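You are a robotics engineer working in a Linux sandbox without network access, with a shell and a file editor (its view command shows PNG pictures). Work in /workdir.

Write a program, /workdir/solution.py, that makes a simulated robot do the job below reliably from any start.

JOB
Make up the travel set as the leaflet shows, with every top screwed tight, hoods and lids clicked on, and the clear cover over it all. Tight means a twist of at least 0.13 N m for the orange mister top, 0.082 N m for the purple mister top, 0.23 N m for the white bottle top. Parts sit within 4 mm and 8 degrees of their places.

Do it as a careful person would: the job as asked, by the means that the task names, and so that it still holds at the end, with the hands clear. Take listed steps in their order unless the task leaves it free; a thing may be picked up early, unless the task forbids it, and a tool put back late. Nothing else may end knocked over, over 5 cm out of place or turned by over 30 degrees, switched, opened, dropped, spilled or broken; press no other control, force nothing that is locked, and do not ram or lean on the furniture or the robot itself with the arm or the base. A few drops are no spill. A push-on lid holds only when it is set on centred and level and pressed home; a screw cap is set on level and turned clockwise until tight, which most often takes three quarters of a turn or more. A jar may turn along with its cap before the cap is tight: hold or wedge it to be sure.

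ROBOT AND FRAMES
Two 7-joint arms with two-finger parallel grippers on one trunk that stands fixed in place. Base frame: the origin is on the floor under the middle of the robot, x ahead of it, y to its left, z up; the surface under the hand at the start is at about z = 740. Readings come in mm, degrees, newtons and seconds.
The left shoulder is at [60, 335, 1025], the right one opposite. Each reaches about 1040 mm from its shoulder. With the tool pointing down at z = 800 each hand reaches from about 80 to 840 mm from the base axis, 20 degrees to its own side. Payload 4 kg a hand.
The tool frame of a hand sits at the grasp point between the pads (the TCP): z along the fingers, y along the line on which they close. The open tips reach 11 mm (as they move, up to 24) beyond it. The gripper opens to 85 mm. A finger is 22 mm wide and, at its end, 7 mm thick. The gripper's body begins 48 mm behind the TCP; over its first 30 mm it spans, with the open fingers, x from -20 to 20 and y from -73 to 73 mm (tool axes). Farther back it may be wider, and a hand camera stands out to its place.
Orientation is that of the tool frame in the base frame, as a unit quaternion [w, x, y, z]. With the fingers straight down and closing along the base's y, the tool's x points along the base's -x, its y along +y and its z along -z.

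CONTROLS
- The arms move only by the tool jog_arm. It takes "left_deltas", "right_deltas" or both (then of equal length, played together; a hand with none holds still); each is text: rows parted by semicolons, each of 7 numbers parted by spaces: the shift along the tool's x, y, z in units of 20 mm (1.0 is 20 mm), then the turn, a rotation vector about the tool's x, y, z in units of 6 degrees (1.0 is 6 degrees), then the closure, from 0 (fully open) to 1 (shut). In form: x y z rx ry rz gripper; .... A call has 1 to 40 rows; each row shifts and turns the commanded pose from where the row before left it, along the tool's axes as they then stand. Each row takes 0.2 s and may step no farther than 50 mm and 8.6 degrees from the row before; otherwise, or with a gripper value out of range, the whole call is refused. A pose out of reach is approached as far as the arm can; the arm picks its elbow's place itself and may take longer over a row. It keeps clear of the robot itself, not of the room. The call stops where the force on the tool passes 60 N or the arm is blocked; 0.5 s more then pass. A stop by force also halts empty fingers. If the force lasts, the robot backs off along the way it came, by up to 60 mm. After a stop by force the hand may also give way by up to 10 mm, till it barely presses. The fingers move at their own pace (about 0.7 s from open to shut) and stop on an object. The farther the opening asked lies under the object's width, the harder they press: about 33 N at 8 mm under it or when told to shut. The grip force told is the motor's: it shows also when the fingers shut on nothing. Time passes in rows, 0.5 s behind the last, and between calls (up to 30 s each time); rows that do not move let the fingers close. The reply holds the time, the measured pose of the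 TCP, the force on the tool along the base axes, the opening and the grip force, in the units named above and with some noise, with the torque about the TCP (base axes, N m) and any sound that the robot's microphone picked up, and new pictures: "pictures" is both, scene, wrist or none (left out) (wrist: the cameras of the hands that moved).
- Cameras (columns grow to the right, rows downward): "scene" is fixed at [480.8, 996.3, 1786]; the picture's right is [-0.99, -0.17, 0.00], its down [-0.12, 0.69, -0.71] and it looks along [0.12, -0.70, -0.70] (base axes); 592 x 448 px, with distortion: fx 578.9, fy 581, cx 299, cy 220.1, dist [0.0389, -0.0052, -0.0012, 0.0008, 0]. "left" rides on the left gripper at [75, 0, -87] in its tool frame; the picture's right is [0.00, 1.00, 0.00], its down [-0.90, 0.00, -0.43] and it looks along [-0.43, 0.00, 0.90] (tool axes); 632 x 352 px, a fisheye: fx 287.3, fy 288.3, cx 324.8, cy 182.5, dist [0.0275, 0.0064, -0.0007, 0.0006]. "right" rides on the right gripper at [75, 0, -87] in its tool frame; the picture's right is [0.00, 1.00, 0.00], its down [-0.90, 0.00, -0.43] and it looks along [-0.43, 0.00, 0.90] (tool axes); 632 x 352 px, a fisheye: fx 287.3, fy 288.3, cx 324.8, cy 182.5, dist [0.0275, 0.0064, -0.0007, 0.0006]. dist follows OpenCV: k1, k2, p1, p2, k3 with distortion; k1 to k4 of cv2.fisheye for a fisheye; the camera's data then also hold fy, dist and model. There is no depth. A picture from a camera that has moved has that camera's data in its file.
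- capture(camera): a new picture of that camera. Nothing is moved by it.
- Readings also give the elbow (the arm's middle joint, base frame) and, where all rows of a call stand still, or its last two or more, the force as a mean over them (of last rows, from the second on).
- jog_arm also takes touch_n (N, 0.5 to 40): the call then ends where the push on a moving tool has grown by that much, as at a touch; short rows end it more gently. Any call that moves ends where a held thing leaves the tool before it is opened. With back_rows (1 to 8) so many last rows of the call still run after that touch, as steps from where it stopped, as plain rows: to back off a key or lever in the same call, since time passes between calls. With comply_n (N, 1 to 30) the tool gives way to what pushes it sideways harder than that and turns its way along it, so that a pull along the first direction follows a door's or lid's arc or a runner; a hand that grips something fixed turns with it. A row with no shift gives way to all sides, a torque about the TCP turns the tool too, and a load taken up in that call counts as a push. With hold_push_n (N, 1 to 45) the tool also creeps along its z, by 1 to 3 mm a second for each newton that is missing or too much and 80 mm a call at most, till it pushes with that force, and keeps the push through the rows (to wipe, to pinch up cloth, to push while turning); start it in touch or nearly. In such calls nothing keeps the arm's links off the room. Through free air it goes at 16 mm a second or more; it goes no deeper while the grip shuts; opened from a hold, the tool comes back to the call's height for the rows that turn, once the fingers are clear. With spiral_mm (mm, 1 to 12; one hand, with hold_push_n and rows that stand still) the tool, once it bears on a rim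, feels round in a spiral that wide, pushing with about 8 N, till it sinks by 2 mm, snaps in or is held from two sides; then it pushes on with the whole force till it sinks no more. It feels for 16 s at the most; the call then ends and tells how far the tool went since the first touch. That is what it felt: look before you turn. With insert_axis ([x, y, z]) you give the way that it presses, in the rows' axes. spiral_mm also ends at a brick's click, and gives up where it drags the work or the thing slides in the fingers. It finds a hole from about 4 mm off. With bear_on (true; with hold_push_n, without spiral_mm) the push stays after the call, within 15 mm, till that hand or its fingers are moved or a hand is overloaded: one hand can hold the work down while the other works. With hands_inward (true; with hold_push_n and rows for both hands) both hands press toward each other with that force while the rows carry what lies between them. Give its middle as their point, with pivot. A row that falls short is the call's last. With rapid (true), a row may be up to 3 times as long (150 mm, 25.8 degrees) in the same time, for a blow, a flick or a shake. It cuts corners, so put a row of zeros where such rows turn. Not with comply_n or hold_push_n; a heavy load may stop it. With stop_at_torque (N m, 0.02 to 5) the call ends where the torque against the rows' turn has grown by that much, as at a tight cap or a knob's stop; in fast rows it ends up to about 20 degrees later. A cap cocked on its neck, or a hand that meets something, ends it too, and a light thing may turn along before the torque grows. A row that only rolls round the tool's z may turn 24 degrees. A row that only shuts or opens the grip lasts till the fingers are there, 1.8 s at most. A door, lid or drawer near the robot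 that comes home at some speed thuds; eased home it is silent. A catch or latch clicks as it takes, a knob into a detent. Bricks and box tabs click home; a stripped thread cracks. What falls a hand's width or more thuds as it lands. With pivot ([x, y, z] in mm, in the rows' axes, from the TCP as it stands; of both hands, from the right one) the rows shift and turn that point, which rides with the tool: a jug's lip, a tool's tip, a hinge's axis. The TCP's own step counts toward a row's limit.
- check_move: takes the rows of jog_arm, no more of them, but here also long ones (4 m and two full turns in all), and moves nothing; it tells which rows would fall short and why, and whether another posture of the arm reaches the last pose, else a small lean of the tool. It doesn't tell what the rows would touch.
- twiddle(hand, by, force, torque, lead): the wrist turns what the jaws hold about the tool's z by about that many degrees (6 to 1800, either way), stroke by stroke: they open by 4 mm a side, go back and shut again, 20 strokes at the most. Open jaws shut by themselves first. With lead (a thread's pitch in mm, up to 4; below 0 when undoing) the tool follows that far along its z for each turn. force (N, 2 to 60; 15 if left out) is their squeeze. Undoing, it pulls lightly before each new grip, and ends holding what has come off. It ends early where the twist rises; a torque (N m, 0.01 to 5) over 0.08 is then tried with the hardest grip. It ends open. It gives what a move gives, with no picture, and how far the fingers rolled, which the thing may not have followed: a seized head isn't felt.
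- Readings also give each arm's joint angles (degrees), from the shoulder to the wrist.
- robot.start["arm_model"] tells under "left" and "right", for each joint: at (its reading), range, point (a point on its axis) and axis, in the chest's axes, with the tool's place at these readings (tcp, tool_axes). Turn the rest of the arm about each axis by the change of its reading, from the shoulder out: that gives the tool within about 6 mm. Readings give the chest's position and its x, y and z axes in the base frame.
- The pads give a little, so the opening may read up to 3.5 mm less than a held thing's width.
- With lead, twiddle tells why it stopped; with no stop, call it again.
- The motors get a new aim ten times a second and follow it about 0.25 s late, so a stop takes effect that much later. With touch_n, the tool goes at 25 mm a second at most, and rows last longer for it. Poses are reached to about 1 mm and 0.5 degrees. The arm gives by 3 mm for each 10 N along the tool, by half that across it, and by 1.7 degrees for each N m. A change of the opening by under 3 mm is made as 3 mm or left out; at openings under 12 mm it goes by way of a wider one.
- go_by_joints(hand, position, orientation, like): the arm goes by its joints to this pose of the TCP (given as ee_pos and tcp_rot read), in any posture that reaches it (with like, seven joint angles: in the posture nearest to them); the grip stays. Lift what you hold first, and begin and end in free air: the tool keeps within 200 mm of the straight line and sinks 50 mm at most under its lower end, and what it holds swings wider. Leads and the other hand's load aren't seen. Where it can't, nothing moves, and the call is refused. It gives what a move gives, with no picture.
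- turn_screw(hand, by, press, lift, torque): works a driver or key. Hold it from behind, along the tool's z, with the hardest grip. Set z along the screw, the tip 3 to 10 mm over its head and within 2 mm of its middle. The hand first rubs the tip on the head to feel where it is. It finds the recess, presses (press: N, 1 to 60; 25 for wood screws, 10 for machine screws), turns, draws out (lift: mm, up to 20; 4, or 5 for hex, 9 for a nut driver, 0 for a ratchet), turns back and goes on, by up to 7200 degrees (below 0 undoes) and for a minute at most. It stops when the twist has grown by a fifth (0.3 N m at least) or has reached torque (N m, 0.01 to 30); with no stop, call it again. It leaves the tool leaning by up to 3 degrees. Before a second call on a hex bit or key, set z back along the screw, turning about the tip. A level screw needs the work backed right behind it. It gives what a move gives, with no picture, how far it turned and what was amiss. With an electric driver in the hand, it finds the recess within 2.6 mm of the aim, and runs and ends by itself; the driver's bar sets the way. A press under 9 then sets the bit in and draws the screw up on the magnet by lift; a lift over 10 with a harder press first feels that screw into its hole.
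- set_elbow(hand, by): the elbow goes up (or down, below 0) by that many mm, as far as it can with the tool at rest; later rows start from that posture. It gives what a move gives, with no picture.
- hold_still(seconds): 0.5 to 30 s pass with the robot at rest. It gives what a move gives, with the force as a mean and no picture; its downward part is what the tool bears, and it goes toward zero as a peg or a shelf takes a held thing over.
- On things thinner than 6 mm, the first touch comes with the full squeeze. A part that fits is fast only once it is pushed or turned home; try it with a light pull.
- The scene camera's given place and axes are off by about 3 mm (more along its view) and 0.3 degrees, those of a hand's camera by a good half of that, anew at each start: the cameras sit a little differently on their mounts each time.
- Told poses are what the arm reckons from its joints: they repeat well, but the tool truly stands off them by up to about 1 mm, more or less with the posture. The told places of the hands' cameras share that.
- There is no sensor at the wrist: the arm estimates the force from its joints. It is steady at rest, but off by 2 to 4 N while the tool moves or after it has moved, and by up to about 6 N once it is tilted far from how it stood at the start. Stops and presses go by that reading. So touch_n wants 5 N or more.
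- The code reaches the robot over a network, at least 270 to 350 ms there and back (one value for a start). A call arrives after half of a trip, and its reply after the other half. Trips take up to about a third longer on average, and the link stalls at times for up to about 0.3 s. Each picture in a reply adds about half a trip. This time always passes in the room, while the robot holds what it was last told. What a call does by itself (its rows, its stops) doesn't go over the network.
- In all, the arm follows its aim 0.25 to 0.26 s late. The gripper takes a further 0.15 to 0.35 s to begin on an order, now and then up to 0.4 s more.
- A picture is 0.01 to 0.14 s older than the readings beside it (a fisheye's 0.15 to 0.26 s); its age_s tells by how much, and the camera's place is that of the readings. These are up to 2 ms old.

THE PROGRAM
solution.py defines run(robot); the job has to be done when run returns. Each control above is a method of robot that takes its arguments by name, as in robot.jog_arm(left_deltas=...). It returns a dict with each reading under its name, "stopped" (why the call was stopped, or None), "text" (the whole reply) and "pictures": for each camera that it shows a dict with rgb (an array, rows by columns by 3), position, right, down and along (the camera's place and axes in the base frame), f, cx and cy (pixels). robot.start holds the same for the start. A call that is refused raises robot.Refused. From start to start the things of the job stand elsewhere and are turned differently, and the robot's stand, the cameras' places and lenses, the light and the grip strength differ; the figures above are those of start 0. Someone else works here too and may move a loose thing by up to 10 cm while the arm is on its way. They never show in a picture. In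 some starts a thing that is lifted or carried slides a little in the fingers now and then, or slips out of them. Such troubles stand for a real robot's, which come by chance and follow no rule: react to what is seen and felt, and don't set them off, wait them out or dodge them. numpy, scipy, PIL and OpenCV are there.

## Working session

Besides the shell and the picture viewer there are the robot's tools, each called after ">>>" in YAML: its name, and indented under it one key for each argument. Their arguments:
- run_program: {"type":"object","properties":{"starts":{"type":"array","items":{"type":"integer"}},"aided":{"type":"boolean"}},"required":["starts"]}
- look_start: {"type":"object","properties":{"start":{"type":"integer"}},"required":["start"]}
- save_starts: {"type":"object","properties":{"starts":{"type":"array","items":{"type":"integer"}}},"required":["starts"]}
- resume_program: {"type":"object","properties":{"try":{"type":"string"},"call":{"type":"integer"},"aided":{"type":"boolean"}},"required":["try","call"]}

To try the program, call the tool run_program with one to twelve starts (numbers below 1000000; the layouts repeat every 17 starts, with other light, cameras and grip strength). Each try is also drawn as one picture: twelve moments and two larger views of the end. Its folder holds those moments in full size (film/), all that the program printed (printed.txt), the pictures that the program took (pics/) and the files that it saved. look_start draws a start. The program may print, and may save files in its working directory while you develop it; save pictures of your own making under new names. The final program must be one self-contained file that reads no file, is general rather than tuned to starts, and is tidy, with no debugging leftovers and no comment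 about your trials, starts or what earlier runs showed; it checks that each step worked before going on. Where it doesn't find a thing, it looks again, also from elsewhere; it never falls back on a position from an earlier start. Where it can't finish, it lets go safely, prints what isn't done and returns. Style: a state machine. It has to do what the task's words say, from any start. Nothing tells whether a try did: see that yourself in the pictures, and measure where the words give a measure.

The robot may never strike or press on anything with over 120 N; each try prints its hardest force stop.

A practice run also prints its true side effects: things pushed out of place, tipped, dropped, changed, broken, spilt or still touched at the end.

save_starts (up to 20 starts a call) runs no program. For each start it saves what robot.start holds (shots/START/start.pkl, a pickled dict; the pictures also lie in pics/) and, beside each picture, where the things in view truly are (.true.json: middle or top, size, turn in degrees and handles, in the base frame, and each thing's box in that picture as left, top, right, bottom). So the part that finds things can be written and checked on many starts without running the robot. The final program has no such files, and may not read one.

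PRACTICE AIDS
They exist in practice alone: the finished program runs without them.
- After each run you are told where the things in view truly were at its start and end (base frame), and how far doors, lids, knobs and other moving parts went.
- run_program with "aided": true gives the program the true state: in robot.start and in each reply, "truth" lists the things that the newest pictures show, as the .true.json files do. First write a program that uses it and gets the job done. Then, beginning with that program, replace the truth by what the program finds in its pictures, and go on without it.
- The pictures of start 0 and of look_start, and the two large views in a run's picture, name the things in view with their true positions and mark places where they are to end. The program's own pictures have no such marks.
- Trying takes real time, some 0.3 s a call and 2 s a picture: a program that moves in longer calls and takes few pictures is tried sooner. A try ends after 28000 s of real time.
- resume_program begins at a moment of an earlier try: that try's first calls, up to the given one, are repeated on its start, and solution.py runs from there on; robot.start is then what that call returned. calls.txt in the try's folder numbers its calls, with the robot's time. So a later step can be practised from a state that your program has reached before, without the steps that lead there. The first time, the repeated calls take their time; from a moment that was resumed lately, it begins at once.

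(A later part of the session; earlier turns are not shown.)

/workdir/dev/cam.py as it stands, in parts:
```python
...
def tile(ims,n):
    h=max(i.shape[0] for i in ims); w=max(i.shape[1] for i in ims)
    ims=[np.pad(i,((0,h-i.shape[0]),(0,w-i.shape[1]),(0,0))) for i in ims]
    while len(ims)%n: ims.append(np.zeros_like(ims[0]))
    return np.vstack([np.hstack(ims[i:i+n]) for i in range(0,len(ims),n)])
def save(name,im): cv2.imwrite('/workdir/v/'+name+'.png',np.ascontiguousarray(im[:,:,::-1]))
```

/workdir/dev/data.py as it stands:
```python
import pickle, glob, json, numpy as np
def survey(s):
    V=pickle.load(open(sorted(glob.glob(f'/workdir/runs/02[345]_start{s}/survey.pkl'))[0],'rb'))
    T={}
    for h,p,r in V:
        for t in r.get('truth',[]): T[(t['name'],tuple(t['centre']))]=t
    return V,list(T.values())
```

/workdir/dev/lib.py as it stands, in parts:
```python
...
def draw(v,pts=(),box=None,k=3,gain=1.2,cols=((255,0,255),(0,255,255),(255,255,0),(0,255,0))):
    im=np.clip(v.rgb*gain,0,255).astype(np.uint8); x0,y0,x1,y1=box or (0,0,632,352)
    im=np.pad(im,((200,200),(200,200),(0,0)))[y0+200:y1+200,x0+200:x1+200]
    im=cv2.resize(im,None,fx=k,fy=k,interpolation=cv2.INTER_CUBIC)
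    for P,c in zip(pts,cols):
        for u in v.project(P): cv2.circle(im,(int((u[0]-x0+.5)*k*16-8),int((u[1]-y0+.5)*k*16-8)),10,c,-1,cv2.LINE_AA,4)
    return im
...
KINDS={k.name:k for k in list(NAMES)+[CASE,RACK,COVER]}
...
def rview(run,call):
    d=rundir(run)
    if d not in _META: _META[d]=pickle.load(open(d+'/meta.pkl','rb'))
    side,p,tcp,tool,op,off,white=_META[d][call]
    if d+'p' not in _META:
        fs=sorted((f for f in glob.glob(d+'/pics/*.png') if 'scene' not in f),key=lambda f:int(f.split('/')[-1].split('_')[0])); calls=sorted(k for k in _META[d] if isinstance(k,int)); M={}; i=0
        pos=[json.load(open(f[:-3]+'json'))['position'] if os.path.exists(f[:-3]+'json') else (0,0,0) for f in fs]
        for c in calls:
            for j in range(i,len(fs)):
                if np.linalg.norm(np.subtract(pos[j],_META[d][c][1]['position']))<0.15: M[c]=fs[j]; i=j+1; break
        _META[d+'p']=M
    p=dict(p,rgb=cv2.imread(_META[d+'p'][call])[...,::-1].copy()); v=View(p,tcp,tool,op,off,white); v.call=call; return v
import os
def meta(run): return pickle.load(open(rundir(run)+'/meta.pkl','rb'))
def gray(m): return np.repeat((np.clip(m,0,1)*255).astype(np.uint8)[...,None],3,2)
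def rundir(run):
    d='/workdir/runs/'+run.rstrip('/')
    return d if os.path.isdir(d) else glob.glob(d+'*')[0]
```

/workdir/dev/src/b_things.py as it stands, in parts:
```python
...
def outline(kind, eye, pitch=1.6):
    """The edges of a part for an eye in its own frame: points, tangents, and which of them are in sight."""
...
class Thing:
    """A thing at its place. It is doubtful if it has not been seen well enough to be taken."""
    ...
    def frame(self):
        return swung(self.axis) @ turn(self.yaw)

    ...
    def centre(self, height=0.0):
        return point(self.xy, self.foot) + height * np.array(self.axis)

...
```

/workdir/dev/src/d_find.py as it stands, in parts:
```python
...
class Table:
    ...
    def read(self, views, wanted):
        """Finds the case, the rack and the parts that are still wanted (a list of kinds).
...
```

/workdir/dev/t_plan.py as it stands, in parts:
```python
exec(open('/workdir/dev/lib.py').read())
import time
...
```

>>> run_program:
  starts: [1,3,4,15,17,18,19,20,21,22,23,24]
  aided: true

```text
start 1: the program ran to its end; ended at 2266 s after 925 calls; force stops 0; side effects: none; picture: runs/039_start1/film.png
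truly, at the start (base frame, mm): travel case middle [713.0, 46.0, 755.0], turned -96.0 degrees; mister bottle middle [645.0, -159.0, 785.0], turned -83.0 degrees; mister bottle middle [616.0, -243.0, 785.0], turned -84.0 degrees; green squeeze bottle middle [571.0, 35.0, 783.0], turned -71.0 degrees; yellow squeeze bottle middle [578.0, -119.0, 783.0], turned -103.0 degrees; pink squeeze bottle middle [537.0, -49.0, 783.0], turned -62.0 degrees; cream pot middle [531.0, 207.0, 755.0], turned -91.0 degrees; cream pot middle [585.0, 116.0, 755.0], turned -109.0 degrees; travel funnel middle [586.0, 323.0, 767.0], turned -105.0 degrees; dropper middle [712.0, -365.0, 788.0], turned -94.0 degrees; cream spatula middle [715.0, -315.0, 785.0], turned -94.0 degrees; case cover middle [675.0, 445.0, 806.0], turned -3.0 degrees; orange mister top middle [719.0, -250.0, 803.0], turned -94.0 degrees; purple mister top middle [722.0, -195.0, 803.0], turned -94.0 degrees; purple mister hood middle [650.0, -367.0, 752.0], turned -116.0 degrees; white bottle top middle [553.0, -199.0, 751.0], turned -74.0 degrees
truly, at the end (base frame, mm): travel case middle [715.0, 45.0, 755.0], turned -95.0 degrees; mister bottle middle [756.0, 161.0, 793.0], turned -71.0 degrees; mister bottle middle [751.0, 102.0, 793.0], turned -38.0 degrees; green squeeze bottle middle [745.0, 42.0, 791.0], turned -70.0 degrees; yellow squeeze bottle middle [741.0, -17.0, 791.0], turned -90.0 degrees; pink squeeze bottle middle [735.0, -77.0, 791.0], turned -62.0 degrees; cream pot middle [688.0, 93.0, 773.0], turned -65.0 degrees; cream pot middle [694.0, 159.0, 773.0], turned -99.0 degrees; travel funnel middle [556.0, 114.0, 767.0], turned 177.0 degrees; dropper middle [712.0, -365.0, 788.0], turned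 -94.0 degrees; cream spatula middle [715.0, -315.0, 785.0], turned -94.0 degrees; case cover middle [675.0, 445.0, 806.0], turned -3.0 degrees; orange mister top middle [756.0, 161.0, 809.0], turned -170.0 degrees; orange mister hood middle [756.0, 161.0, 854.0], turned -36.0 degrees; purple mister top middle [751.0, 102.0, 809.0], turned -161.0 degrees; purple mister hood middle [751.0, 102.0, 854.0], turned -75.0 degrees
left | 4 | cpu 83 |  624 !! SLID funnel(627.3,52.3,776.9 y-56.9 ax-0.1,0.2) -> funnel(613.7,58.9,779.3 y-56.9 t17 az-26) |  624 !! put_aside funnel at well 8 set_down |  729 !! TROUBLE insert the funnel does not go in |  732 !! SLID funnel(627.7,52.5,775.7 y-57.2 ax-0.0,-0.1) -> funnel(616.5,58.0,778.3 y-57.2 t19 az-27) |  823 !! TROUBLE insert the funnel does not go in |  823 !! put_aside funnel at well 8 set_down

start 3: the program ran to its end; ended at 1779 s after 698 calls; force stops 0; side effects: none; picture: runs/039_start3/film.png
truly, at the start (base frame, mm): travel case middle [731.0, 25.0, 755.0], turned -87.0 degrees; mister bottle middle [708.0, -186.0, 785.0], turned -92.0 degrees; mister bottle middle [617.0, -233.0, 785.0], turned -125.0 degrees; green squeeze bottle middle [590.0, 23.0, 783.0], turned -90.0 degrees; yellow squeeze bottle middle [576.0, -127.0, 783.0], turned -101.0 degrees; pink squeeze bottle middle [558.0, -54.0, 783.0], turned -63.0 degrees; cream pot middle [565.0, 207.0, 755.0], turned -110.0 degrees; cream pot middle [586.0, 112.0, 755.0], turned -86.0 degrees; travel funnel middle [561.0, 304.0, 767.0], turned -74.0 degrees; dropper middle [773.0, -372.0, 788.0], turned -99.0 degrees; cream spatula middle [781.0, -323.0, 785.0], turned -99.0 degrees; case cover middle [687.0, 430.0, 806.0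], turned 4.0 degrees; orange mister top middle [792.0, -259.0, 803.0], turned -99.0 degrees; orange mister hood middle [597.0, -318.0, 752.0], turned -115.0 degrees; purple mister top middle [800.0, -205.0, 803.0], turned -99.0 degrees; purple mister hood middle [556.0, -374.0, 752.0], turned -121.0 degrees
truly, at the end (base frame, mm): travel case middle [732.0, 24.0, 755.0], turned -87.0 degrees; mister bottle middle [756.0, 145.0, 793.0], turned -75.0 degrees; mister bottle middle [760.0, 86.0, 793.0], turned -103.0 degrees; green squeeze bottle middle [763.0, 26.0, 791.0], turned -118.0 degrees; yellow squeeze bottle middle [765.0, -35.0, 791.0], turned -114.0 degrees; pink squeeze bottle middle [768.0, -94.0, 791.0], turned -119.0 degrees; cream pot middle [699.0, 68.0, 773.0], turned -135.0 degrees; cream pot middle [696.0, 134.0, 773.0], turned -81.0 degrees; travel funnel middle [702.0, 1.0, 785.0], turned -130.0 degrees; dropper middle [703.0, -59.0, 791.0], turned -74.0 degrees; cream spatula middle [706.0, -102.0, 787.0], turned -88.0 degrees; case cover middle [732.0, 24.0, 827.0], turned -87.0 degrees; orange mister top middle [756.0, 145.0, 809.0], turned -167.0 degrees; purple mister top middle [760.0, 86.0, 809.0], turned -168.0 degrees; purple mister hood middle [760.0, 86.0, 854.0], turned -45.0 degrees; white bottle top middle [763.0, 26.0, 832.0], turned -141.0 degrees
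left | 0 | cpu 43 |  121 !! SLID orange mi(723.7,120.5,913.7 y-67.2 ax-0.0,-0.2) -> orange mi(724.2,120.6,913.8 y-67.2 ax-3.3,-2.5

start 4: the program ran to its end; ended at 1770 s after 694 calls; force stops 0; side effects: none; picture: runs/039_start4/film.png
truly, at the start (base frame, mm): travel case middle [721.0, 49.0, 755.0], turned -97.0 degrees; mister bottle middle [680.0, -155.0, 785.0], turned -94.0 degrees; mister bottle middle [625.0, -159.0, 785.0], turned -86.0 degrees; green squeeze bottle middle [543.0, 35.0, 783.0], turned -102.0 degrees; yellow squeeze bottle middle [580.0, -87.0, 783.0], turned -78.0 degrees; pink squeeze bottle middle [565.0, -25.0, 783.0], turned -88.0 degrees; cream pot middle [550.0, 208.0, 755.0], turned -103.0 degrees; cream pot middle [578.0, 137.0, 755.0], turned -104.0 degrees; travel funnel middle [551.0, 278.0, 767.0], turned -85.0 degrees; dropper middle [769.0, -368.0, 788.0], turned -92.0 degrees; cream spatula middle [771.0, -318.0, 785.0], turned -92.0 degrees; case cover middle [741.0, 430.0, 806.0], turned -16.0 degrees; orange mister top middle [774.0, -253.0, 803.0], turned -92.0 degrees; orange mister hood middle [669.0, -244.0, 752.0], turned -128.0 degrees; purple mister top middle [776.0, -198.0, 803.0], turned -92.0 degrees; purple mister hood middle [649.0, -360.0, 752.0], turned -116.0 degrees
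truly, at the end (base frame, mm): travel case middle [725.0, 54.0, 755.0], turned -97.0 degrees; mister bottle middle [770.0, 169.0, 793.0], turned -144.0 degrees; mister bottle middle [762.0, 110.0, 793.0], turned -37.0 degrees; green squeeze bottle middle [755.0, 50.0, 791.0], turned -104.0 degrees; yellow squeeze bottle middle [748.0, -10.0, 791.0], turned -74.0 degrees; pink squeeze bottle middle [741.0, -69.0, 791.0], turned -104.0 degrees; cream pot middle [699.0, 104.0, 773.0], turned -108.0 degrees; cream pot middle [708.0, 170.0, 773.0], turned -97.0 degrees; travel funnel middle [692.0, 36.0, 785.0], turned -101.0 degrees; dropper middle [684.0, -20.0, 791.0], turned -63.0 degrees; cream spatula middle [679.0, -66.0, 787.0], turned -98.0 degrees; case cover middle [724.0, 53.0, 827.0], turned -97.0 degrees; orange mister top middle [770.0, 169.0, 809.0], turned 122.0 degrees; orange mister hood middle [770.0, 169.0, 854.0], turned -98.0 degrees; purple mister top middle [762.0, 110.0, 809.0], turned -157.0 degrees; purple mister hood middle [762.0, 110.0, 854.0], turned -81.0 degrees
left | 0 | cpu 45

start 15: the program ran to its end; ended at 2185 s after 924 calls; force stops 0; side effects: none; picture: runs/039_start15/film.png
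truly, at the start (base frame, mm): travel case middle [733.0, 24.0, 755.0], turned -91.0 degrees; mister bottle middle [621.0, -185.0, 785.0], turned -86.0 degrees; mister bottle middle [638.0, -258.0, 785.0], turned -89.0 degrees; green squeeze bottle middle [549.0, 34.0, 783.0], turned -94.0 degrees; yellow squeeze bottle middle [557.0, -133.0, 783.0], turned -55.0 degrees; pink squeeze bottle middle [620.0, 11.0, 783.0], turned -100.0 degrees; cream pot middle [598.0, 182.0, 755.0], turned -83.0 degrees; cream pot middle [610.0, 108.0, 755.0], turned -94.0 degrees; travel funnel middle [545.0, 265.0, 767.0], turned -128.0 degrees; dropper middle [712.0, -379.0, 788.0], turned -119.0 degrees; cream spatula middle [736.0, -335.0, 785.0], turned -119.0 degrees; case cover middle [713.0, 425.0, 806.0], turned 3.0 degrees; orange mister top middle [767.0, -278.0, 803.0], turned -119.0 degrees; orange mister hood middle [578.0, -293.0, 752.0], turned -89.0 degrees; purple mister top middle [793.0, -230.0, 803.0], turned -119.0 degrees; purple mister hood middle [560.0, -378.0, 752.0], turned -83.0 degrees
truly, at the end (base frame, mm): travel case middle [736.0, 28.0, 755.0], turned -91.0 degrees; mister bottle middle [770.0, 147.0, 793.0], turned -68.0 degrees; mister bottle middle [769.0, 87.0, 793.0], turned -66.0 degrees; green squeeze bottle middle [767.0, 26.0, 791.0], turned -98.0 degrees; yellow squeeze bottle middle [767.0, -32.0, 791.0], turned -56.0 degrees; pink squeeze bottle middle [764.0, -93.0, 791.0], turned -121.0 degrees; cream pot middle [706.0, 75.0, 773.0], turned -105.0 degrees; cream pot middle [708.0, 140.0, 773.0], turned -90.0 degrees; travel funnel middle [705.0, 6.0, 785.0], turned -139.0 degrees; dropper middle [704.0, -52.0, 790.0], turned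 -91.0 degrees; cream spatula middle [703.0, -97.0, 787.0], turned -90.0 degrees; case cover middle [737.0, 27.0, 827.0], turned -92.0 degrees; orange mister top middle [770.0, 147.0, 809.0], turned 170.0 degrees; purple mister top middle [769.0, 87.0, 809.0], turned 175.0 degrees; purple mister hood middle [769.0, 87.0, 854.0], turned -6.0 degrees; white bottle top middle [767.0, 26.0, 832.0], turned -121.0 degrees
left | 0 | cpu 54 |  610 !! SLID funnel(650.1,33.7,776.9 y-26.9 ax0.0,0.1) -> funnel(650.4,33.5,777.1 y-26.9 ax2.4,-1.1) |  610 !! put_aside funnel at well 8 set_down |  726 !! TROUBLE insert the funnel does not go in |  729 !! SLID funnel(651.7,33.0,775.6 y-26.7 ax0.1,-0.2) -> funnel(641.5,38.4,778.0 y-26.6 t17 az-27) |  829 !! TROUBLE insert the funnel does not go in |  829 !! put_aside funnel at well 8 set_down

start 17: the program ran to its end; ended at 1810 s after 726 calls; force stops 0; side effects: none; picture: runs/039_start17/film.png
truly, at the start (base frame, mm): travel case middle [733.0, 34.0, 755.0], turned -96.0 degrees; mister bottle middle [632.0, -172.0, 785.0], turned -102.0 degrees; mister bottle middle [641.0, -237.0, 785.0], turned -86.0 degrees; green squeeze bottle middle [606.0, 38.0, 783.0], turned -95.0 degrees; yellow squeeze bottle middle [536.0, -132.0, 783.0], turned -110.0 degrees; pink squeeze bottle middle [565.0, -18.0, 783.0], turned -95.0 degrees; cream pot middle [584.0, 211.0, 755.0], turned -81.0 degrees; cream pot middle [543.0, 115.0, 755.0], turned -74.0 degrees; travel funnel middle [563.0, 290.0, 767.0], turned -107.0 degrees; dropper middle [725.0, -347.0, 788.0], turned -114.0 degrees; cream spatula middle [746.0, -301.0, 785.0], turned -114.0 degrees; case cover middle [734.0, 432.0, 806.0], turned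 -3.0 degrees; orange mister top middle [773.0, -242.0, 803.0], turned -114.0 degrees; orange mister hood middle [652.0, -306.0, 752.0], turned -89.0 degrees; purple mister top middle [796.0, -192.0, 803.0], turned -114.0 degrees; purple mister hood middle [581.0, -367.0, 752.0], turned -70.0 degrees
truly, at the end (base frame, mm): travel case middle [737.0, 37.0, 755.0], turned -95.0 degrees; mister bottle middle [779.0, 154.0, 793.0], turned -74.0 degrees; mister bottle middle [774.0, 94.0, 793.0], turned -37.0 degrees; green squeeze bottle middle [768.0, 34.0, 791.0], turned -39.0 degrees; yellow squeeze bottle middle [762.0, -26.0, 791.0], turned -62.0 degrees; pink squeeze bottle middle [757.0, -85.0, 791.0], turned -92.0 degrees; cream pot middle [716.0, 152.0, 773.0], turned -74.0 degrees; cream pot middle [710.0, 86.0, 773.0], turned -51.0 degrees; travel funnel middle [705.0, 18.0, 785.0], turned -130.0 degrees; dropper middle [699.0, -40.0, 790.0], turned -89.0 degrees; cream spatula middle [695.0, -84.0, 787.0], turned -96.0 degrees; case cover middle [737.0, 37.0, 827.0], turned -95.0 degrees; orange mister top middle [779.0, 154.0, 809.0], turned -179.0 degrees; orange mister hood middle [779.0, 154.0, 854.0], turned -57.0 degrees; purple mister top middle [774.0, 94.0, 809.0], turned 175.0 degrees; purple mister hood middle [774.0, 94.0, 854.0], turned -75.0 degrees
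left | 0 | cpu 45

start 18: the program ran to its end; ended at 2975 s after 1502 calls; force stops 0; side effects: none; picture: runs/039_start18/film.png
truly, at the start (base frame, mm): travel case middle [713.0, 46.0, 755.0], turned -96.0 degrees; mister bottle middle [645.0, -159.0, 785.0], turned -83.0 degrees; mister bottle middle [616.0, -243.0, 785.0], turned -84.0 degrees; green squeeze bottle middle [571.0, 35.0, 783.0], turned -71.0 degrees; yellow squeeze bottle middle [578.0, -119.0, 783.0], turned -103.0 degrees; pink squeeze bottle middle [537.0, -49.0, 783.0], turned -62.0 degrees; cream pot middle [531.0, 207.0, 755.0], turned -91.0 degrees; cream pot middle [585.0, 116.0, 755.0], turned -109.0 degrees; travel funnel middle [586.0, 323.0, 767.0], turned -105.0 degrees; dropper middle [712.0, -365.0, 788.0], turned -94.0 degrees; cream spatula middle [715.0, -315.0, 785.0], turned -94.0 degrees; case cover middle [675.0, 445.0, 806.0], turned -3.0 degrees; orange mister top middle [719.0, -250.0, 803.0], turned -94.0 degrees; orange mister hood middle [783.0, -211.0, 752.0], turned -82.0 degrees; purple mister top middle [722.0, -195.0, 803.0], turned -94.0 degrees; purple mister hood middle [650.0, -367.0, 752.0], turned -116.0 degrees
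truly, at the end (base frame, mm): travel case middle [716.0, 47.0, 755.0], turned -96.0 degrees; mister bottle middle [760.0, 163.0, 793.0], turned -71.0 degrees; mister bottle middle [753.0, 104.0, 793.0], turned -33.0 degrees; green squeeze bottle middle [746.0, 43.0, 791.0], turned -70.0 degrees; yellow squeeze bottle middle [741.0, -16.0, 791.0], turned -91.0 degrees; pink squeeze bottle middle [735.0, -76.0, 791.0], turned -63.0 degrees; cream pot middle [690.0, 95.0, 773.0], turned -88.0 degrees; cream pot middle [696.0, 162.0, 773.0], turned -99.0 degrees; travel funnel middle [683.0, 29.0, 785.0], turned -161.0 degrees; dropper middle [782.0, -371.0, 746.0], turned -97.0 degrees; cream spatula middle [711.0, -314.0, 785.0], turned -95.0 degrees; case cover middle [675.0, 445.0, 806.0], turned -3.0 degrees; orange mister top middle [760.0, 163.0, 809.0], turned -164.0 degrees; orange mister hood middle [760.0, 163.0, 854.0], turned -33.0 degrees; purple mister top middle [753.0, 104.0, 809.0], turned -162.0 degrees; purple mister hood middle [753.0, 104.0, 854.0], turned -78.0 degrees
left | 3 | cpu 76 |  120 !! TROUBLE aim the right arm stopped: stopped in row 5 (right hand): the held thing left the tool; the co |  648 !! SLID dropper(644.1,-44.8,775.7 y-66.4 ax0.1,-0.1) -> dropper(631.9,-50.8,777.7 y-66.4 t14 az26) |  750 !! TROUBLE insert the dropper does not go in |  848 !! TROUBLE insert the dropper does not go in |  937 !! TROUBLE insert the dropper does not go in |  937 !! put_aside dropper at well 9 aim

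start 19: the program ran to its end; ended at 431 s after 200 calls; force stops 0; side effects: none; picture: runs/039_start19/film.png
truly, at the start (base frame, mm): travel case middle [730.0, 35.0, 755.0], turned -82.0 degrees; mister bottle middle [611.0, -186.0, 785.0], turned -87.0 degrees; mister bottle middle [629.0, -254.0, 785.0], turned -85.0 degrees; green squeeze bottle middle [538.0, 29.0, 783.0], turned -101.0 degrees; yellow squeeze bottle middle [557.0, -123.0, 783.0], turned -97.0 degrees; pink squeeze bottle middle [557.0, -42.0, 783.0], turned -106.0 degrees; cream pot middle [552.0, 196.0, 755.0], turned -84.0 degrees; cream pot middle [565.0, 109.0, 755.0], turned -69.0 degrees; travel funnel middle [554.0, 273.0, 767.0], turned -87.0 degrees; dropper middle [724.0, -345.0, 788.0], turned -112.0 degrees; cream spatula middle [743.0, -299.0, 785.0], turned -112.0 degrees; case cover middle [720.0, 443.0, 806.0], turned 7.0 degrees; orange mister top middle [767.0, -238.0, 803.0], turned -112.0 degrees; orange mister hood middle [569.0, -254.0, 752.0], turned -90.0 degrees; purple mister top middle [788.0, -187.0, 803.0], turned -112.0 degrees; purple mister hood middle [654.0, -327.0, 752.0], turned -114.0 degrees
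truly, at the end (base frame, mm): travel case middle [730.0, 36.0, 755.0], turned -82.0 degrees; mister bottle middle [744.0, 160.0, 793.0], turned -58.0 degrees; mister bottle middle [751.0, 100.0, 793.0], turned -61.0 degrees; green squeeze bottle middle [761.0, 41.0, 791.0], turned -102.0 degrees; yellow squeeze bottle middle [769.0, -18.0, 791.0], turned -89.0 degrees; pink squeeze bottle middle [776.0, -79.0, 791.0], turned -115.0 degrees; cream pot middle [552.0, 196.0, 755.0], turned -84.0 degrees; cream pot middle [565.0, 109.0, 755.0], turned -69.0 degrees; travel funnel middle [554.0, 273.0, 767.0], turned -87.0 degrees; dropper middle [724.0, -344.0, 788.0], turned -112.0 degrees; cream spatula middle [743.0, -298.0, 785.0], turned -112.0 degrees; case cover middle [720.0, 443.0, 806.0], turned 7.0 degrees; orange mister top middle [813.0, -230.0, 752.0], turned 135.0 degrees; orange mister hood middle [569.0, -254.0, 752.0], turned -90.0 degrees; purple mister top middle [788.0, -187.0, 803.0], turned -112.0 degrees; purple mister hood middle [654.0, -327.0, 752.0], turned -114.0 degrees
left | 15 | cpu 25 |  150 !! SLID orange mi(708.5,136.1,910.3 y-91.1 ax0.2,0.0) -> orange mi(706.9,135.6,910.3 y-91.0 ax4.4,3.2) |  152 !! TROUBLE insert the orange mister top touched something on its way down |  159 !! TROUBLE insert the orange mister top touched something on its way down |  165 !! TROUBLE insert the orange mister top touched something on its way down |  165 !! put_aside orange mister top at well 1 aim |  170 !! TROUBLE insert the orange mister top touched something on its way down

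start 20: the program ran to its end; ended at 2118 s after 877 calls; force stops 0; side effects: none; picture: runs/039_start20/film.png
truly, at the start (base frame, mm): travel case middle [731.0, 25.0, 755.0], turned -87.0 degrees; mister bottle middle [708.0, -186.0, 785.0], turned -92.0 degrees; mister bottle middle [617.0, -233.0, 785.0], turned -125.0 degrees; green squeeze bottle middle [590.0, 23.0, 783.0], turned -90.0 degrees; yellow squeeze bottle middle [576.0, -127.0, 783.0], turned -101.0 degrees; pink squeeze bottle middle [558.0, -54.0, 783.0], turned -63.0 degrees; cream pot middle [565.0, 207.0, 755.0], turned -110.0 degrees; cream pot middle [586.0, 112.0, 755.0], turned -86.0 degrees; travel funnel middle [561.0, 304.0, 767.0], turned -74.0 degrees; dropper middle [773.0, -372.0, 788.0], turned -99.0 degrees; cream spatula middle [781.0, -323.0, 785.0], turned -99.0 degrees; case cover middle [687.0, 430.0, 806.0], turned 4.0 degrees; orange mister top middle [792.0, -259.0, 803.0], turned -99.0 degrees; orange mister hood middle [597.0, -318.0, 752.0], turned -115.0 degrees; purple mister top middle [800.0, -205.0, 803.0], turned -99.0 degrees; purple mister hood middle [556.0, -374.0, 752.0], turned -121.0 degrees
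truly, at the end (base frame, mm): travel case middle [732.0, 26.0, 755.0], turned -87.0 degrees; mister bottle middle [756.0, 148.0, 793.0], turned -75.0 degrees; mister bottle middle [759.0, 88.0, 793.0], turned -104.0 degrees; green squeeze bottle middle [763.0, 28.0, 791.0], turned -113.0 degrees; yellow squeeze bottle middle [765.0, -33.0, 791.0], turned -113.0 degrees; pink squeeze bottle middle [768.0, -92.0, 791.0], turned -122.0 degrees; cream pot middle [698.0, 70.0, 773.0], turned -134.0 degrees; cream pot middle [696.0, 136.0, 773.0], turned -80.0 degrees; travel funnel middle [702.0, 3.0, 785.0], turned -97.0 degrees; dropper middle [703.0, -56.0, 791.0], turned -73.0 degrees; cream spatula middle [707.0, -101.0, 787.0], turned -87.0 degrees; case cover middle [731.0, 25.0, 827.0], turned -87.0 degrees; orange mister top middle [756.0, 148.0, 809.0], turned -166.0 degrees; purple mister top middle [759.0, 88.0, 809.0], turned -168.0 degrees; purple mister hood middle [759.0, 88.0, 854.0], turned -46.0 degrees; white bottle top middle [763.0, 28.0, 832.0], turned -136.0 degrees
left | 0 | cpu 52 |  654 !! TROUBLE screw the white bottle top does not get tight

start 21: the program ran to its end; ended at 1741 s after 682 calls; force stops 0; side effects: none; picture: runs/039_start21/film.png
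truly, at the start (base frame, mm): travel case middle [721.0, 50.0, 755.0], turned -97.0 degrees; mister bottle middle [680.0, -154.0, 785.0], turned -94.0 degrees; mister bottle middle [625.0, -159.0, 785.0], turned -86.0 degrees; green squeeze bottle middle [543.0, 35.0, 783.0], turned -102.0 degrees; yellow squeeze bottle middle [580.0, -87.0, 783.0], turned -78.0 degrees; pink squeeze bottle middle [565.0, -25.0, 783.0], turned -88.0 degrees; cream pot middle [550.0, 208.0, 755.0], turned -103.0 degrees; cream pot middle [578.0, 137.0, 755.0], turned -104.0 degrees; travel funnel middle [551.0, 279.0, 767.0], turned -85.0 degrees; dropper middle [769.0, -367.0, 788.0], turned -92.0 degrees; cream spatula middle [771.0, -317.0, 785.0], turned -92.0 degrees; case cover middle [741.0, 430.0, 806.0], turned -16.0 degrees; orange mister top middle [774.0, -252.0, 803.0], turned -92.0 degrees; orange mister hood middle [669.0, -244.0, 752.0], turned -128.0 degrees; purple mister top middle [776.0, -197.0, 803.0], turned -92.0 degrees; purple mister hood middle [649.0, -360.0, 752.0], turned -116.0 degrees
truly, at the end (base frame, mm): travel case middle [722.0, 49.0, 755.0], turned -97.0 degrees; mister bottle middle [767.0, 165.0, 793.0], turned -113.0 degrees; mister bottle middle [759.0, 105.0, 793.0], turned -39.0 degrees; green squeeze bottle middle [753.0, 45.0, 791.0], turned -102.0 degrees; yellow squeeze bottle middle [746.0, -14.0, 791.0], turned -67.0 degrees; pink squeeze bottle middle [738.0, -73.0, 791.0], turned -96.0 degrees; cream pot middle [696.0, 99.0, 773.0], turned -111.0 degrees; cream pot middle [704.0, 165.0, 773.0], turned -96.0 degrees; travel funnel middle [688.0, 31.0, 785.0], turned -103.0 degrees; dropper middle [683.0, -24.0, 791.0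], turned -63.0 degrees; cream spatula middle [676.0, -71.0, 787.0], turned -97.0 degrees; case cover middle [721.0, 49.0, 827.0], turned -97.0 degrees; orange mister top middle [767.0, 165.0, 809.0], turned 160.0 degrees; orange mister hood middle [767.0, 165.0, 854.0], turned -98.0 degrees; purple mister top middle [759.0, 105.0, 809.0], turned -160.0 degrees; purple mister hood middle [759.0, 105.0, 854.0], turned -82.0 degrees
left | 0 | cpu 45

start 22: the program ran to its end; ended at 1553 s after 599 calls; force stops 0; side effects: none; picture: runs/039_start22/film.png
truly, at the start (base frame, mm): travel case middle [729.0, 42.0, 755.0], turned -96.0 degrees; mister bottle middle [610.0, -110.0, 785.0], turned -82.0 degrees; mister bottle middle [651.0, -228.0, 785.0], turned -65.0 degrees; green squeeze bottle middle [595.0, 80.0, 783.0], turned -96.0 degrees; yellow squeeze bottle middle [537.0, -98.0, 783.0], turned -124.0 degrees; pink squeeze bottle middle [569.0, -9.0, 783.0], turned -59.0 degrees; cream pot middle [536.0, 197.0, 755.0], turned -78.0 degrees; cream pot middle [603.0, 144.0, 755.0], turned -105.0 degrees; travel funnel middle [567.0, 276.0, 767.0], turned -86.0 degrees; dropper middle [751.0, -391.0, 788.0], turned -79.0 degrees; cream spatula middle [742.0, -342.0, 785.0], turned -79.0 degrees; case cover middle [667.0, 423.0, 806.0], turned 2.0 degrees; orange mister top middle [729.0, -278.0, 803.0], turned -79.0 degrees; orange mister hood middle [566.0, -297.0, 752.0], turned -107.0 degrees; purple mister top middle [718.0, -224.0, 803.0], turned -79.0 degrees; purple mister hood middle [635.0, -391.0, 752.0], turned -106.0 degrees
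truly, at the end (base frame, mm): travel case middle [727.0, 43.0, 755.0], turned -95.0 degrees; mister bottle middle [770.0, 158.0, 793.0], turned -72.0 degrees; mister bottle middle [763.0, 100.0, 793.0], turned -32.0 degrees; green squeeze bottle middle [759.0, 40.0, 791.0], turned -98.0 degrees; yellow squeeze bottle middle [753.0, -19.0, 791.0], turned -92.0 degrees; pink squeeze bottle middle [746.0, -81.0, 791.0], turned -87.0 degrees; cream pot middle [536.0, 197.0, 755.0], turned -78.0 degrees; cream pot middle [603.0, 144.0, 755.0], turned -105.0 degrees; travel funnel middle [567.0, 276.0, 767.0], turned -86.0 degrees; dropper middle [751.0, -391.0, 788.0], turned -79.0 degrees; cream spatula middle [742.0, -342.0, 785.0], turned -79.0 degrees; case cover middle [667.0, 423.0, 806.0], turned 2.0 degrees; orange mister top middle [770.0, 158.0, 809.0], turned -147.0 degrees; orange mister hood middle [770.0, 158.0, 854.0], turned -70.0 degrees; purple mister top middle [763.0, 100.0, 809.0], turned -163.0 degrees; purple mister hood middle [763.0, 100.0, 854.0], turned -69.0 degrees
left | 9 | cpu 73 |  428 !! TROUBLE approach the white bottle top is not where it was seen |  453 !! TROUBLE inspect the right arm finds no way |  477 !! TROUBLE inspect the right arm finds no way |  501 !! TROUBLE inspect the right arm finds no way |  525 !! TROUBLE inspect the right arm finds no way |  549 !! TROUBLE inspect the right arm finds no way

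start 23: the program ran to its end; ended at 1863 s after 731 calls; force stops 0; side effects: none; picture: runs/039_start23/film.png
truly, at the start (base frame, mm): travel case middle [703.0, 33.0, 755.0], turned -85.0 degrees; mister bottle middle [657.0, -184.0, 785.0], turned -106.0 degrees; mister bottle middle [641.0, -245.0, 785.0], turned -121.0 degrees; green squeeze bottle middle [567.0, 25.0, 783.0], turned -100.0 degrees; yellow squeeze bottle middle [573.0, -126.0, 783.0], turned -60.0 degrees; pink squeeze bottle middle [521.0, -55.0, 783.0], turned -86.0 degrees; cream pot middle [549.0, 204.0, 755.0], turned -125.0 degrees; cream pot middle [581.0, 116.0, 755.0], turned -85.0 degrees; travel funnel middle [577.0, 276.0, 767.0], turned -83.0 degrees; dropper middle [724.0, -354.0, 788.0], turned -92.0 degrees; cream spatula middle [726.0, -304.0, 785.0], turned -92.0 degrees; case cover middle [673.0, 421.0, 806.0], turned -11.0 degrees; orange mister top middle [728.0, -239.0, 803.0], turned -92.0 degrees; orange mister hood middle [658.0, -297.0, 752.0], turned -79.0 degrees; purple mister top middle [730.0, -184.0, 803.0], turned -92.0 degrees; purple mister hood middle [542.0, -343.0, 752.0], turned -107.0 degrees
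truly, at the end (base frame, mm): travel case middle [703.0, 33.0, 755.0], turned -85.0 degrees; mister bottle middle [722.0, 155.0, 793.0], turned -95.0 degrees; mister bottle middle [728.0, 95.0, 793.0], turned -98.0 degrees; green squeeze bottle middle [734.0, 35.0, 791.0], turned -113.0 degrees; yellow squeeze bottle middle [739.0, -25.0, 791.0], turned -66.0 degrees; pink squeeze bottle middle [745.0, -83.0, 791.0], turned -81.0 degrees; cream pot middle [668.0, 75.0, 773.0], turned -142.0 degrees; cream pot middle [661.0, 141.0, 773.0], turned -79.0 degrees; travel funnel middle [675.0, 7.0, 785.0], turned -104.0 degrees; dropper middle [680.0, -50.0, 790.0], turned -66.0 degrees; cream spatula middle [683.0, -95.0, 787.0], turned -85.0 degrees; case cover middle [702.0, 32.0, 827.0], turned -85.0 degrees; orange mister top middle [722.0, 155.0, 809.0], turned -168.0 degrees; orange mister hood middle [722.0, 155.0, 854.0], turned -44.0 degrees; purple mister top middle [728.0, 95.0, 809.0], turned -162.0 degrees; purple mister hood middle [728.0, 95.0, 854.0], turned -72.0 degrees
left | 0 | cpu 48

start 24: the program ran to its end; ended at 3126 s after 1677 calls; force stops 0; side effects: none; picture: runs/039_start24/film.png
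truly, at the start (base frame, mm): travel case middle [737.0, 54.0, 755.0], turned -99.0 degrees; mister bottle middle [609.0, -158.0, 785.0], turned -94.0 degrees; mister bottle middle [626.0, -222.0, 785.0], turned -108.0 degrees; green squeeze bottle middle [598.0, 33.0, 783.0], turned -109.0 degrees; yellow squeeze bottle middle [550.0, -133.0, 783.0], turned -98.0 degrees; pink squeeze bottle middle [598.0, -47.0, 783.0], turned -108.0 degrees; cream pot middle [532.0, 190.0, 755.0], turned -97.0 degrees; cream pot middle [590.0, 99.0, 755.0], turned -82.0 degrees; travel funnel middle [543.0, 252.0, 767.0], turned -90.0 degrees; dropper middle [757.0, -338.0, 788.0], turned -74.0 degrees; cream spatula middle [744.0, -290.0, 785.0], turned -74.0 degrees; case cover middle [790.0, 397.0, 806.0], turned -1.0 degrees; orange mister top middle [726.0, -227.0, 803.0], turned -74.0 degrees; orange mister hood middle [634.0, -285.0, 752.0], turned -100.0 degrees; purple mister top middle [712.0, -174.0, 803.0], turned -74.0 degrees; purple mister hood middle [747.0, -397.0, 752.0], turned -92.0 degrees
truly, at the end (base frame, mm): travel case middle [740.0, 54.0, 755.0], turned -98.0 degrees; mister bottle middle [789.0, 169.0, 793.0], turned -82.0 degrees; mister bottle middle [779.0, 109.0, 793.0], turned -70.0 degrees; green squeeze bottle middle [770.0, 50.0, 791.0], turned -133.0 degrees; yellow squeeze bottle middle [763.0, -9.0, 791.0], turned -64.0 degrees; pink squeeze bottle middle [753.0, -69.0, 791.0], turned -98.0 degrees; cream pot middle [715.0, 105.0, 773.0], turned -99.0 degrees; cream pot middle [726.0, 170.0, 773.0], turned -64.0 degrees; travel funnel middle [706.0, 38.0, 785.0], turned -104.0 degrees; dropper middle [698.0, -20.0, 790.0], turned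 -52.0 degrees; cream spatula middle [629.0, -291.0, 744.0], turned 100.0 degrees; case cover middle [790.0, 397.0, 806.0], turned -1.0 degrees; orange mister top middle [789.0, 169.0, 809.0], turned -148.0 degrees; orange mister hood middle [789.0, 169.0, 854.0], turned -65.0 degrees; purple mister top middle [779.0, 109.0, 809.0], turned -148.0 degrees; purple mister hood middle [779.0, 109.0, 854.0], turned -72.0 degrees
left | 2 | cpu 50 |  609 !! SLID dropper(665.9,-34.8,777.2 y-48.1 ax0.1,-0.2) -> dropper(659.0,-38.1,777.7 y-48.1 ax5.6,2.5) |  690 !! TROUBLE insert the dropper does not go in |  693 !! SLID dropper(665.6,-35.6,776.5 y-48.4 ax0.0,-0.0) -> dropper(641.9,-47.4,781.8 y-48.3 t22 az26) |  788 !! TROUBLE insert the dropper does not go in |  791 !! SLID dropper(662.6,-36.3,776.3 y-48.3 ax2.7,1.3) -> dropper(682.8,-26.4,778.7 y-48.3 t15 az-154) |  862 !! TROUBLE insert the dropper does not go in
```

```bash
cd /workdir; for s in 1 15 18 19 24 3; do echo "--- $s"; grep -n -B4 "SLID" runs/039_start$s/log.txt | grep -v "jog" | cut -c1-230 | head -16; done
```

```text
--- 1
1003- 624     truth travel case [715, 45] y-95 t0 [740, 770]; travel funnel [628, 52] y-161 t1 [777, 831]
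1004- 624     fit funnel(627.3,52.3,776.9 y-56.9 ax-0.1,0.2) -> funnel(627.3,51.9,777.0 y-56.9 ax-0.5,0.6) top [626.87  52.48 831.01] s0.54
1005- 624     fit funnel(613.0,59.4,779.4 y-56.9 t18 az-26) -> funnel(613.7,58.9,779.3 y-56.9 t17 az-26) top [628.12  51.89 830.83] s0.67
1006: 624 !! SLID funnel(627.3,52.3,776.9 y-56.9 ax-0.1,0.2) -> funnel(613.7,58.9,779.3 y-56.9 t17 az-26)
--
1142- 732     truth travel case [715, 45] y-95 t0 [740, 770]; travel funnel [631, 52] y-177 t4 [772, 830]
1143- 732     fit funnel(627.7,52.5,775.7 y-57.2 ax-0.0,-0.1) -> funnel(627.7,52.6,775.6 y-57.2 ax0.1,-0.2) top [627.84  52.42 829.62] s0.25
1144- 732     fit funnel(617.0,57.8,778.2 y-57.2 t18 az-27) -> funnel(616.5,58.0,778.3 y-57.2 t19 az-27) top [631.91  50.26 829.5 ] s0.50
1145: 732 !! SLID funnel(627.7,52.5,775.7 y-57.2 ax-0.0,-0.1) -> funnel(616.5,58.0,778.3 y-57.2 t19 az-27)
--- 15
981- 610     truth travel case [736, 28] y-91 t0 [740, 770]; travel funnel [651, 33] y-155 t0 [777, 831]
982- 610     fit funnel(650.1,33.7,776.9 y-26.9 ax0.0,0.1) -> funnel(650.3,33.7,777.0 y-26.9 ax-0.6,0.5) top [649.74  34.1  831.  ] s0.55
983- 610     fit funnel(648.9,34.3,777.2 y-26.9 ax5.4,-2.6) -> funnel(650.4,33.5,777.1 y-26.9 ax2.4,-1.1) top [652.69  32.42 830.99] s0.74
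984: 610 !! SLID funnel(650.1,33.7,776.9 y-26.9 ax0.0,0.1) -> funnel(650.4,33.5,777.1 y-26.9 ax2.4,-1.1)
--
1125- 729     truth travel case [736, 28] y-91 t0 [740, 770]; travel funnel [648, 34] y-142 t18 [767, 839]
1126- 729     fit funnel(651.7,33.0,775.6 y-26.7 ax0.1,-0.2) -> funnel(650.6,33.7,775.6 y-26.7 ax0.2,-0.2) top [650.75  33.45 829.6 ] s0.46
1127- 729     fit funnel(641.1,38.4,778.2 y-26.7 t18 az-27) -> funnel(641.5,38.4,778.0 y-26.6 t17 az-27) top [655.89  31.02 829.51] s0.77
1128: 729 !! SLID funnel(651.7,33.0,775.6 y-26.7 ax0.1,-0.2) -> funnel(641.5,38.4,778.0 y-26.6 t17 az-27)
--- 18
1078- 648     truth travel case [716, 47] y-96 t0 [740, 770]; dropper [644, -44] y-64 t1 [776, 861]
1079- 648     fit dropper(644.1,-44.8,775.7 y-66.4 ax0.1,-0.1) -> dropper(644.2,-44.8,775.7 y-66.4 ax0.2,-0.0) top [644.44 -44.85 860.68] s0.58
1080- 648     fit dropper(634.6,-49.5,777.2 y-66.4 t12 az26) -> dropper(631.9,-50.8,777.7 y-66.4 t14 az26) top [650.21 -41.9  860.27] s0.72
1081: 648 !! SLID dropper(644.1,-44.8,775.7 y-66.4 ax0.1,-0.1) -> dropper(631.9,-50.8,777.7 y-66.4 t14 az26)
--
1507-1038     truth travel case [716, 47] y-96 t0 [740, 770]; dropper [646, -44] y-75 t8 [776, 863]
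1508-1038     fit dropper(645.4,-44.2,776.0 y-66.6 ax0.2,-0.3) -> dropper(646.1,-43.9,776.0 y-66.6 ax0.2,-0.2) top [646.42 -44.29 860.96] s0.22
1509-1038     fit dropper(628.9,-52.4,777.5 y-66.6 t12 az25) -> dropper(625.6,-54.1,778.4 y-66.6 t15 az25) top [645.77 -44.56 860.46] s0.72
1510:1038 !! SLID dropper(645.4,-44.2,776.0 y-66.6 ax0.2,-0.3) -> dropper(625.6,-54.1,778.4 y-66.6 t15 az25)
--- 19
272- 150     truth travel case [730, 36] y-82 t0 [740, 770]; orange mister [709, 137] y-92 t0 [842, 948]; purple mister [788, -187] y-112 t0 [750, 856]
273- 150     fit orange mi(708.5,136.1,910.3 y-91.1 ax0.2,0.0) -> orange mi(708.7,136.4,910.3 y-91.1 ax-0.0,-0.1) top [708.65 136.29 948.32] s0.25
274- 150     fit orange mi(707.0,135.0,910.4 y-91.1 ax5.0,3.5) -> orange mi(706.9,135.6,910.3 y-91.0 ax4.4,3.2) top [709.78 137.73 948.17] s0.40
275: 150 !! SLID orange mi(708.5,136.1,910.3 y-91.1 ax0.2,0.0) -> orange mi(706.9,135.6,910.3 y-91.0 ax4.4,3.2)
--- 24
999- 609     truth travel case [739, 54] y-98 t0 [740, 770]; dropper [666, -35] y-48 t0 [777, 862]
1000- 609     fit dropper(665.9,-34.8,777.2 y-48.1 ax0.1,-0.2) -> dropper(665.9,-34.9,777.2 y-48.1 ax-0.3,-0.3) top [665.48 -35.33 862.16] s0.49
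1001- 609     fit dropper(653.0,-41.3,778.7 y-48.1 t12 az25) -> dropper(659.0,-38.1,777.7 y-48.1 ax5.6,2.5) top [667.36 -34.37 862.19] s0.63
1002: 609 !! SLID dropper(665.9,-34.8,777.2 y-48.1 ax0.1,-0.2) -> dropper(659.0,-38.1,777.7 y-48.1 ax5.6,2.5)
--
1093- 693     truth travel case [739, 54] y-98 t0 [740, 770]; dropper [668, -35] y-49 t3 [776, 862]
1094- 693     fit dropper(665.6,-35.6,776.5 y-48.4 ax0.0,-0.0) -> dropper(665.9,-34.6,776.5 y-48.4 ax0.3,-0.4) top [666.29 -35.19 861.45] s0.50
1095- 693     fit dropper(646.4,-45.1,779.9 y-48.4 t18 az26) -> dropper(641.9,-47.4,781.8 y-48.3 t22 az26) top [670.96 -33.06 860.34] s0.68
1096: 693 !! SLID dropper(665.6,-35.6,776.5 y-48.4 ax0.0,-0.0) -> dropper(641.9,-47.4,781.8 y-48.3 t22 az26)
--
1201- 791     truth travel case [739, 54] y-98 t0 [740, 770]; dropper [676, -30] y-51 t25 [780, 864]
1202- 791     fit dropper(662.6,-36.3,776.3 y-48.3 ax2.7,1.3) -> dropper(662.6,-36.1,776.2 y-48.3 ax2.5,1.1) top [666.28 -34.51 861.14] s0.41
1203- 791     fit dropper(681.8,-26.8,778.5 y-48.3 t15 az-154) -> dropper(682.8,-26.4,778.7 y-48.3 t15 az-154) top [662.77 -36.35 860.66] s0.57
1204: 791 !! SLID dropper(662.6,-36.3,776.3 y-48.3 ax2.7,1.3) -> dropper(682.8,-26.4,778.7 y-48.3 t15 az-154)
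--
1398- 957     truth travel case [740, 54] y-98 t0 [740, 770]; cream spatula [656, -60] y-98 t1 [775, 854]
--- 3
237- 121     truth travel case [731, 25] y-87 t0 [740, 770]; orange mister [724, 123] y-69 t4 [845, 953]; purple mister [800, -205] y-99 t0 [750, 856]
238- 121     fit orange mi(723.7,120.5,913.7 y-67.2 ax-0.0,-0.2) -> orange mi(723.0,119.8,913.7 y-67.2 ax0.9,0.4) top [723.63 120.11 951.71] s0.61
239- 121     fit orange mi(725.2,121.5,913.8 y-67.2 ax-5.0,-3.6) -> orange mi(724.2,120.6,913.8 y-67.2 ax-3.3,-2.5) top [721.97 119.   951.7 ] s0.79
240: 121 !! SLID orange mi(723.7,120.5,913.7 y-67.2 ax-0.0,-0.2) -> orange mi(724.2,120.6,913.8 y-67.2 ax-3.3,-2.5)
```

```bash
cd /workdir; cat > /tmp/v.py <<'EOF'
exec(open('/workdir/dev/lib.py').read())
ims=[]
for run,call in (('039_start1/',624),('039_start1/',732),('039_start15',610),('039_start15',729),('039_start18',648),('039_start24',609),('039_start24',693),('039_start19',150)):
    F=[f for f in meta(run)['fits'] if f[0]==call][:2]; v=rview(run,call); P=[]
    for c,name,xy,foot,yaw,axis,fr,a,k,res,s in F:
        t=Thing(KINDS[name],*res); p,_,sh=outline(t.kind,(v.origin-t.centre())@t.frame,3); P.append((t.centre()+p@t.frame.T)[sh])
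    box=(245,130,405,330)
    ims+=[draw(v,[],box,2),draw(v,P,box,2)]
save('a',tile(ims,4))
EOF
sed -i "s#runs/%s\*'%run#runs/%s*'%run#" dev/lib.py; python - <<'EOF'
s=open('/workdir/dev/lib.py').read()
s=s.replace("d=glob.glob('/workdir/runs/%s*'%run)[0]","d=rundir(run)").replace("open(glob.glob('/workdir/runs/%s*'%run)[0]+'/meta.pkl','rb')","open(rundir(run)+'/meta.pkl','rb')")
s+='''def rundir(run):
    d='/workdir/runs/'+run.rstrip('/')
    return d if os.path.isdir(d) else glob.glob(d+'*')[0]
'''
open('/workdir/dev/lib.py','w').write(s)
EOF
python /tmp/v.py
```

```text
(no output)
```

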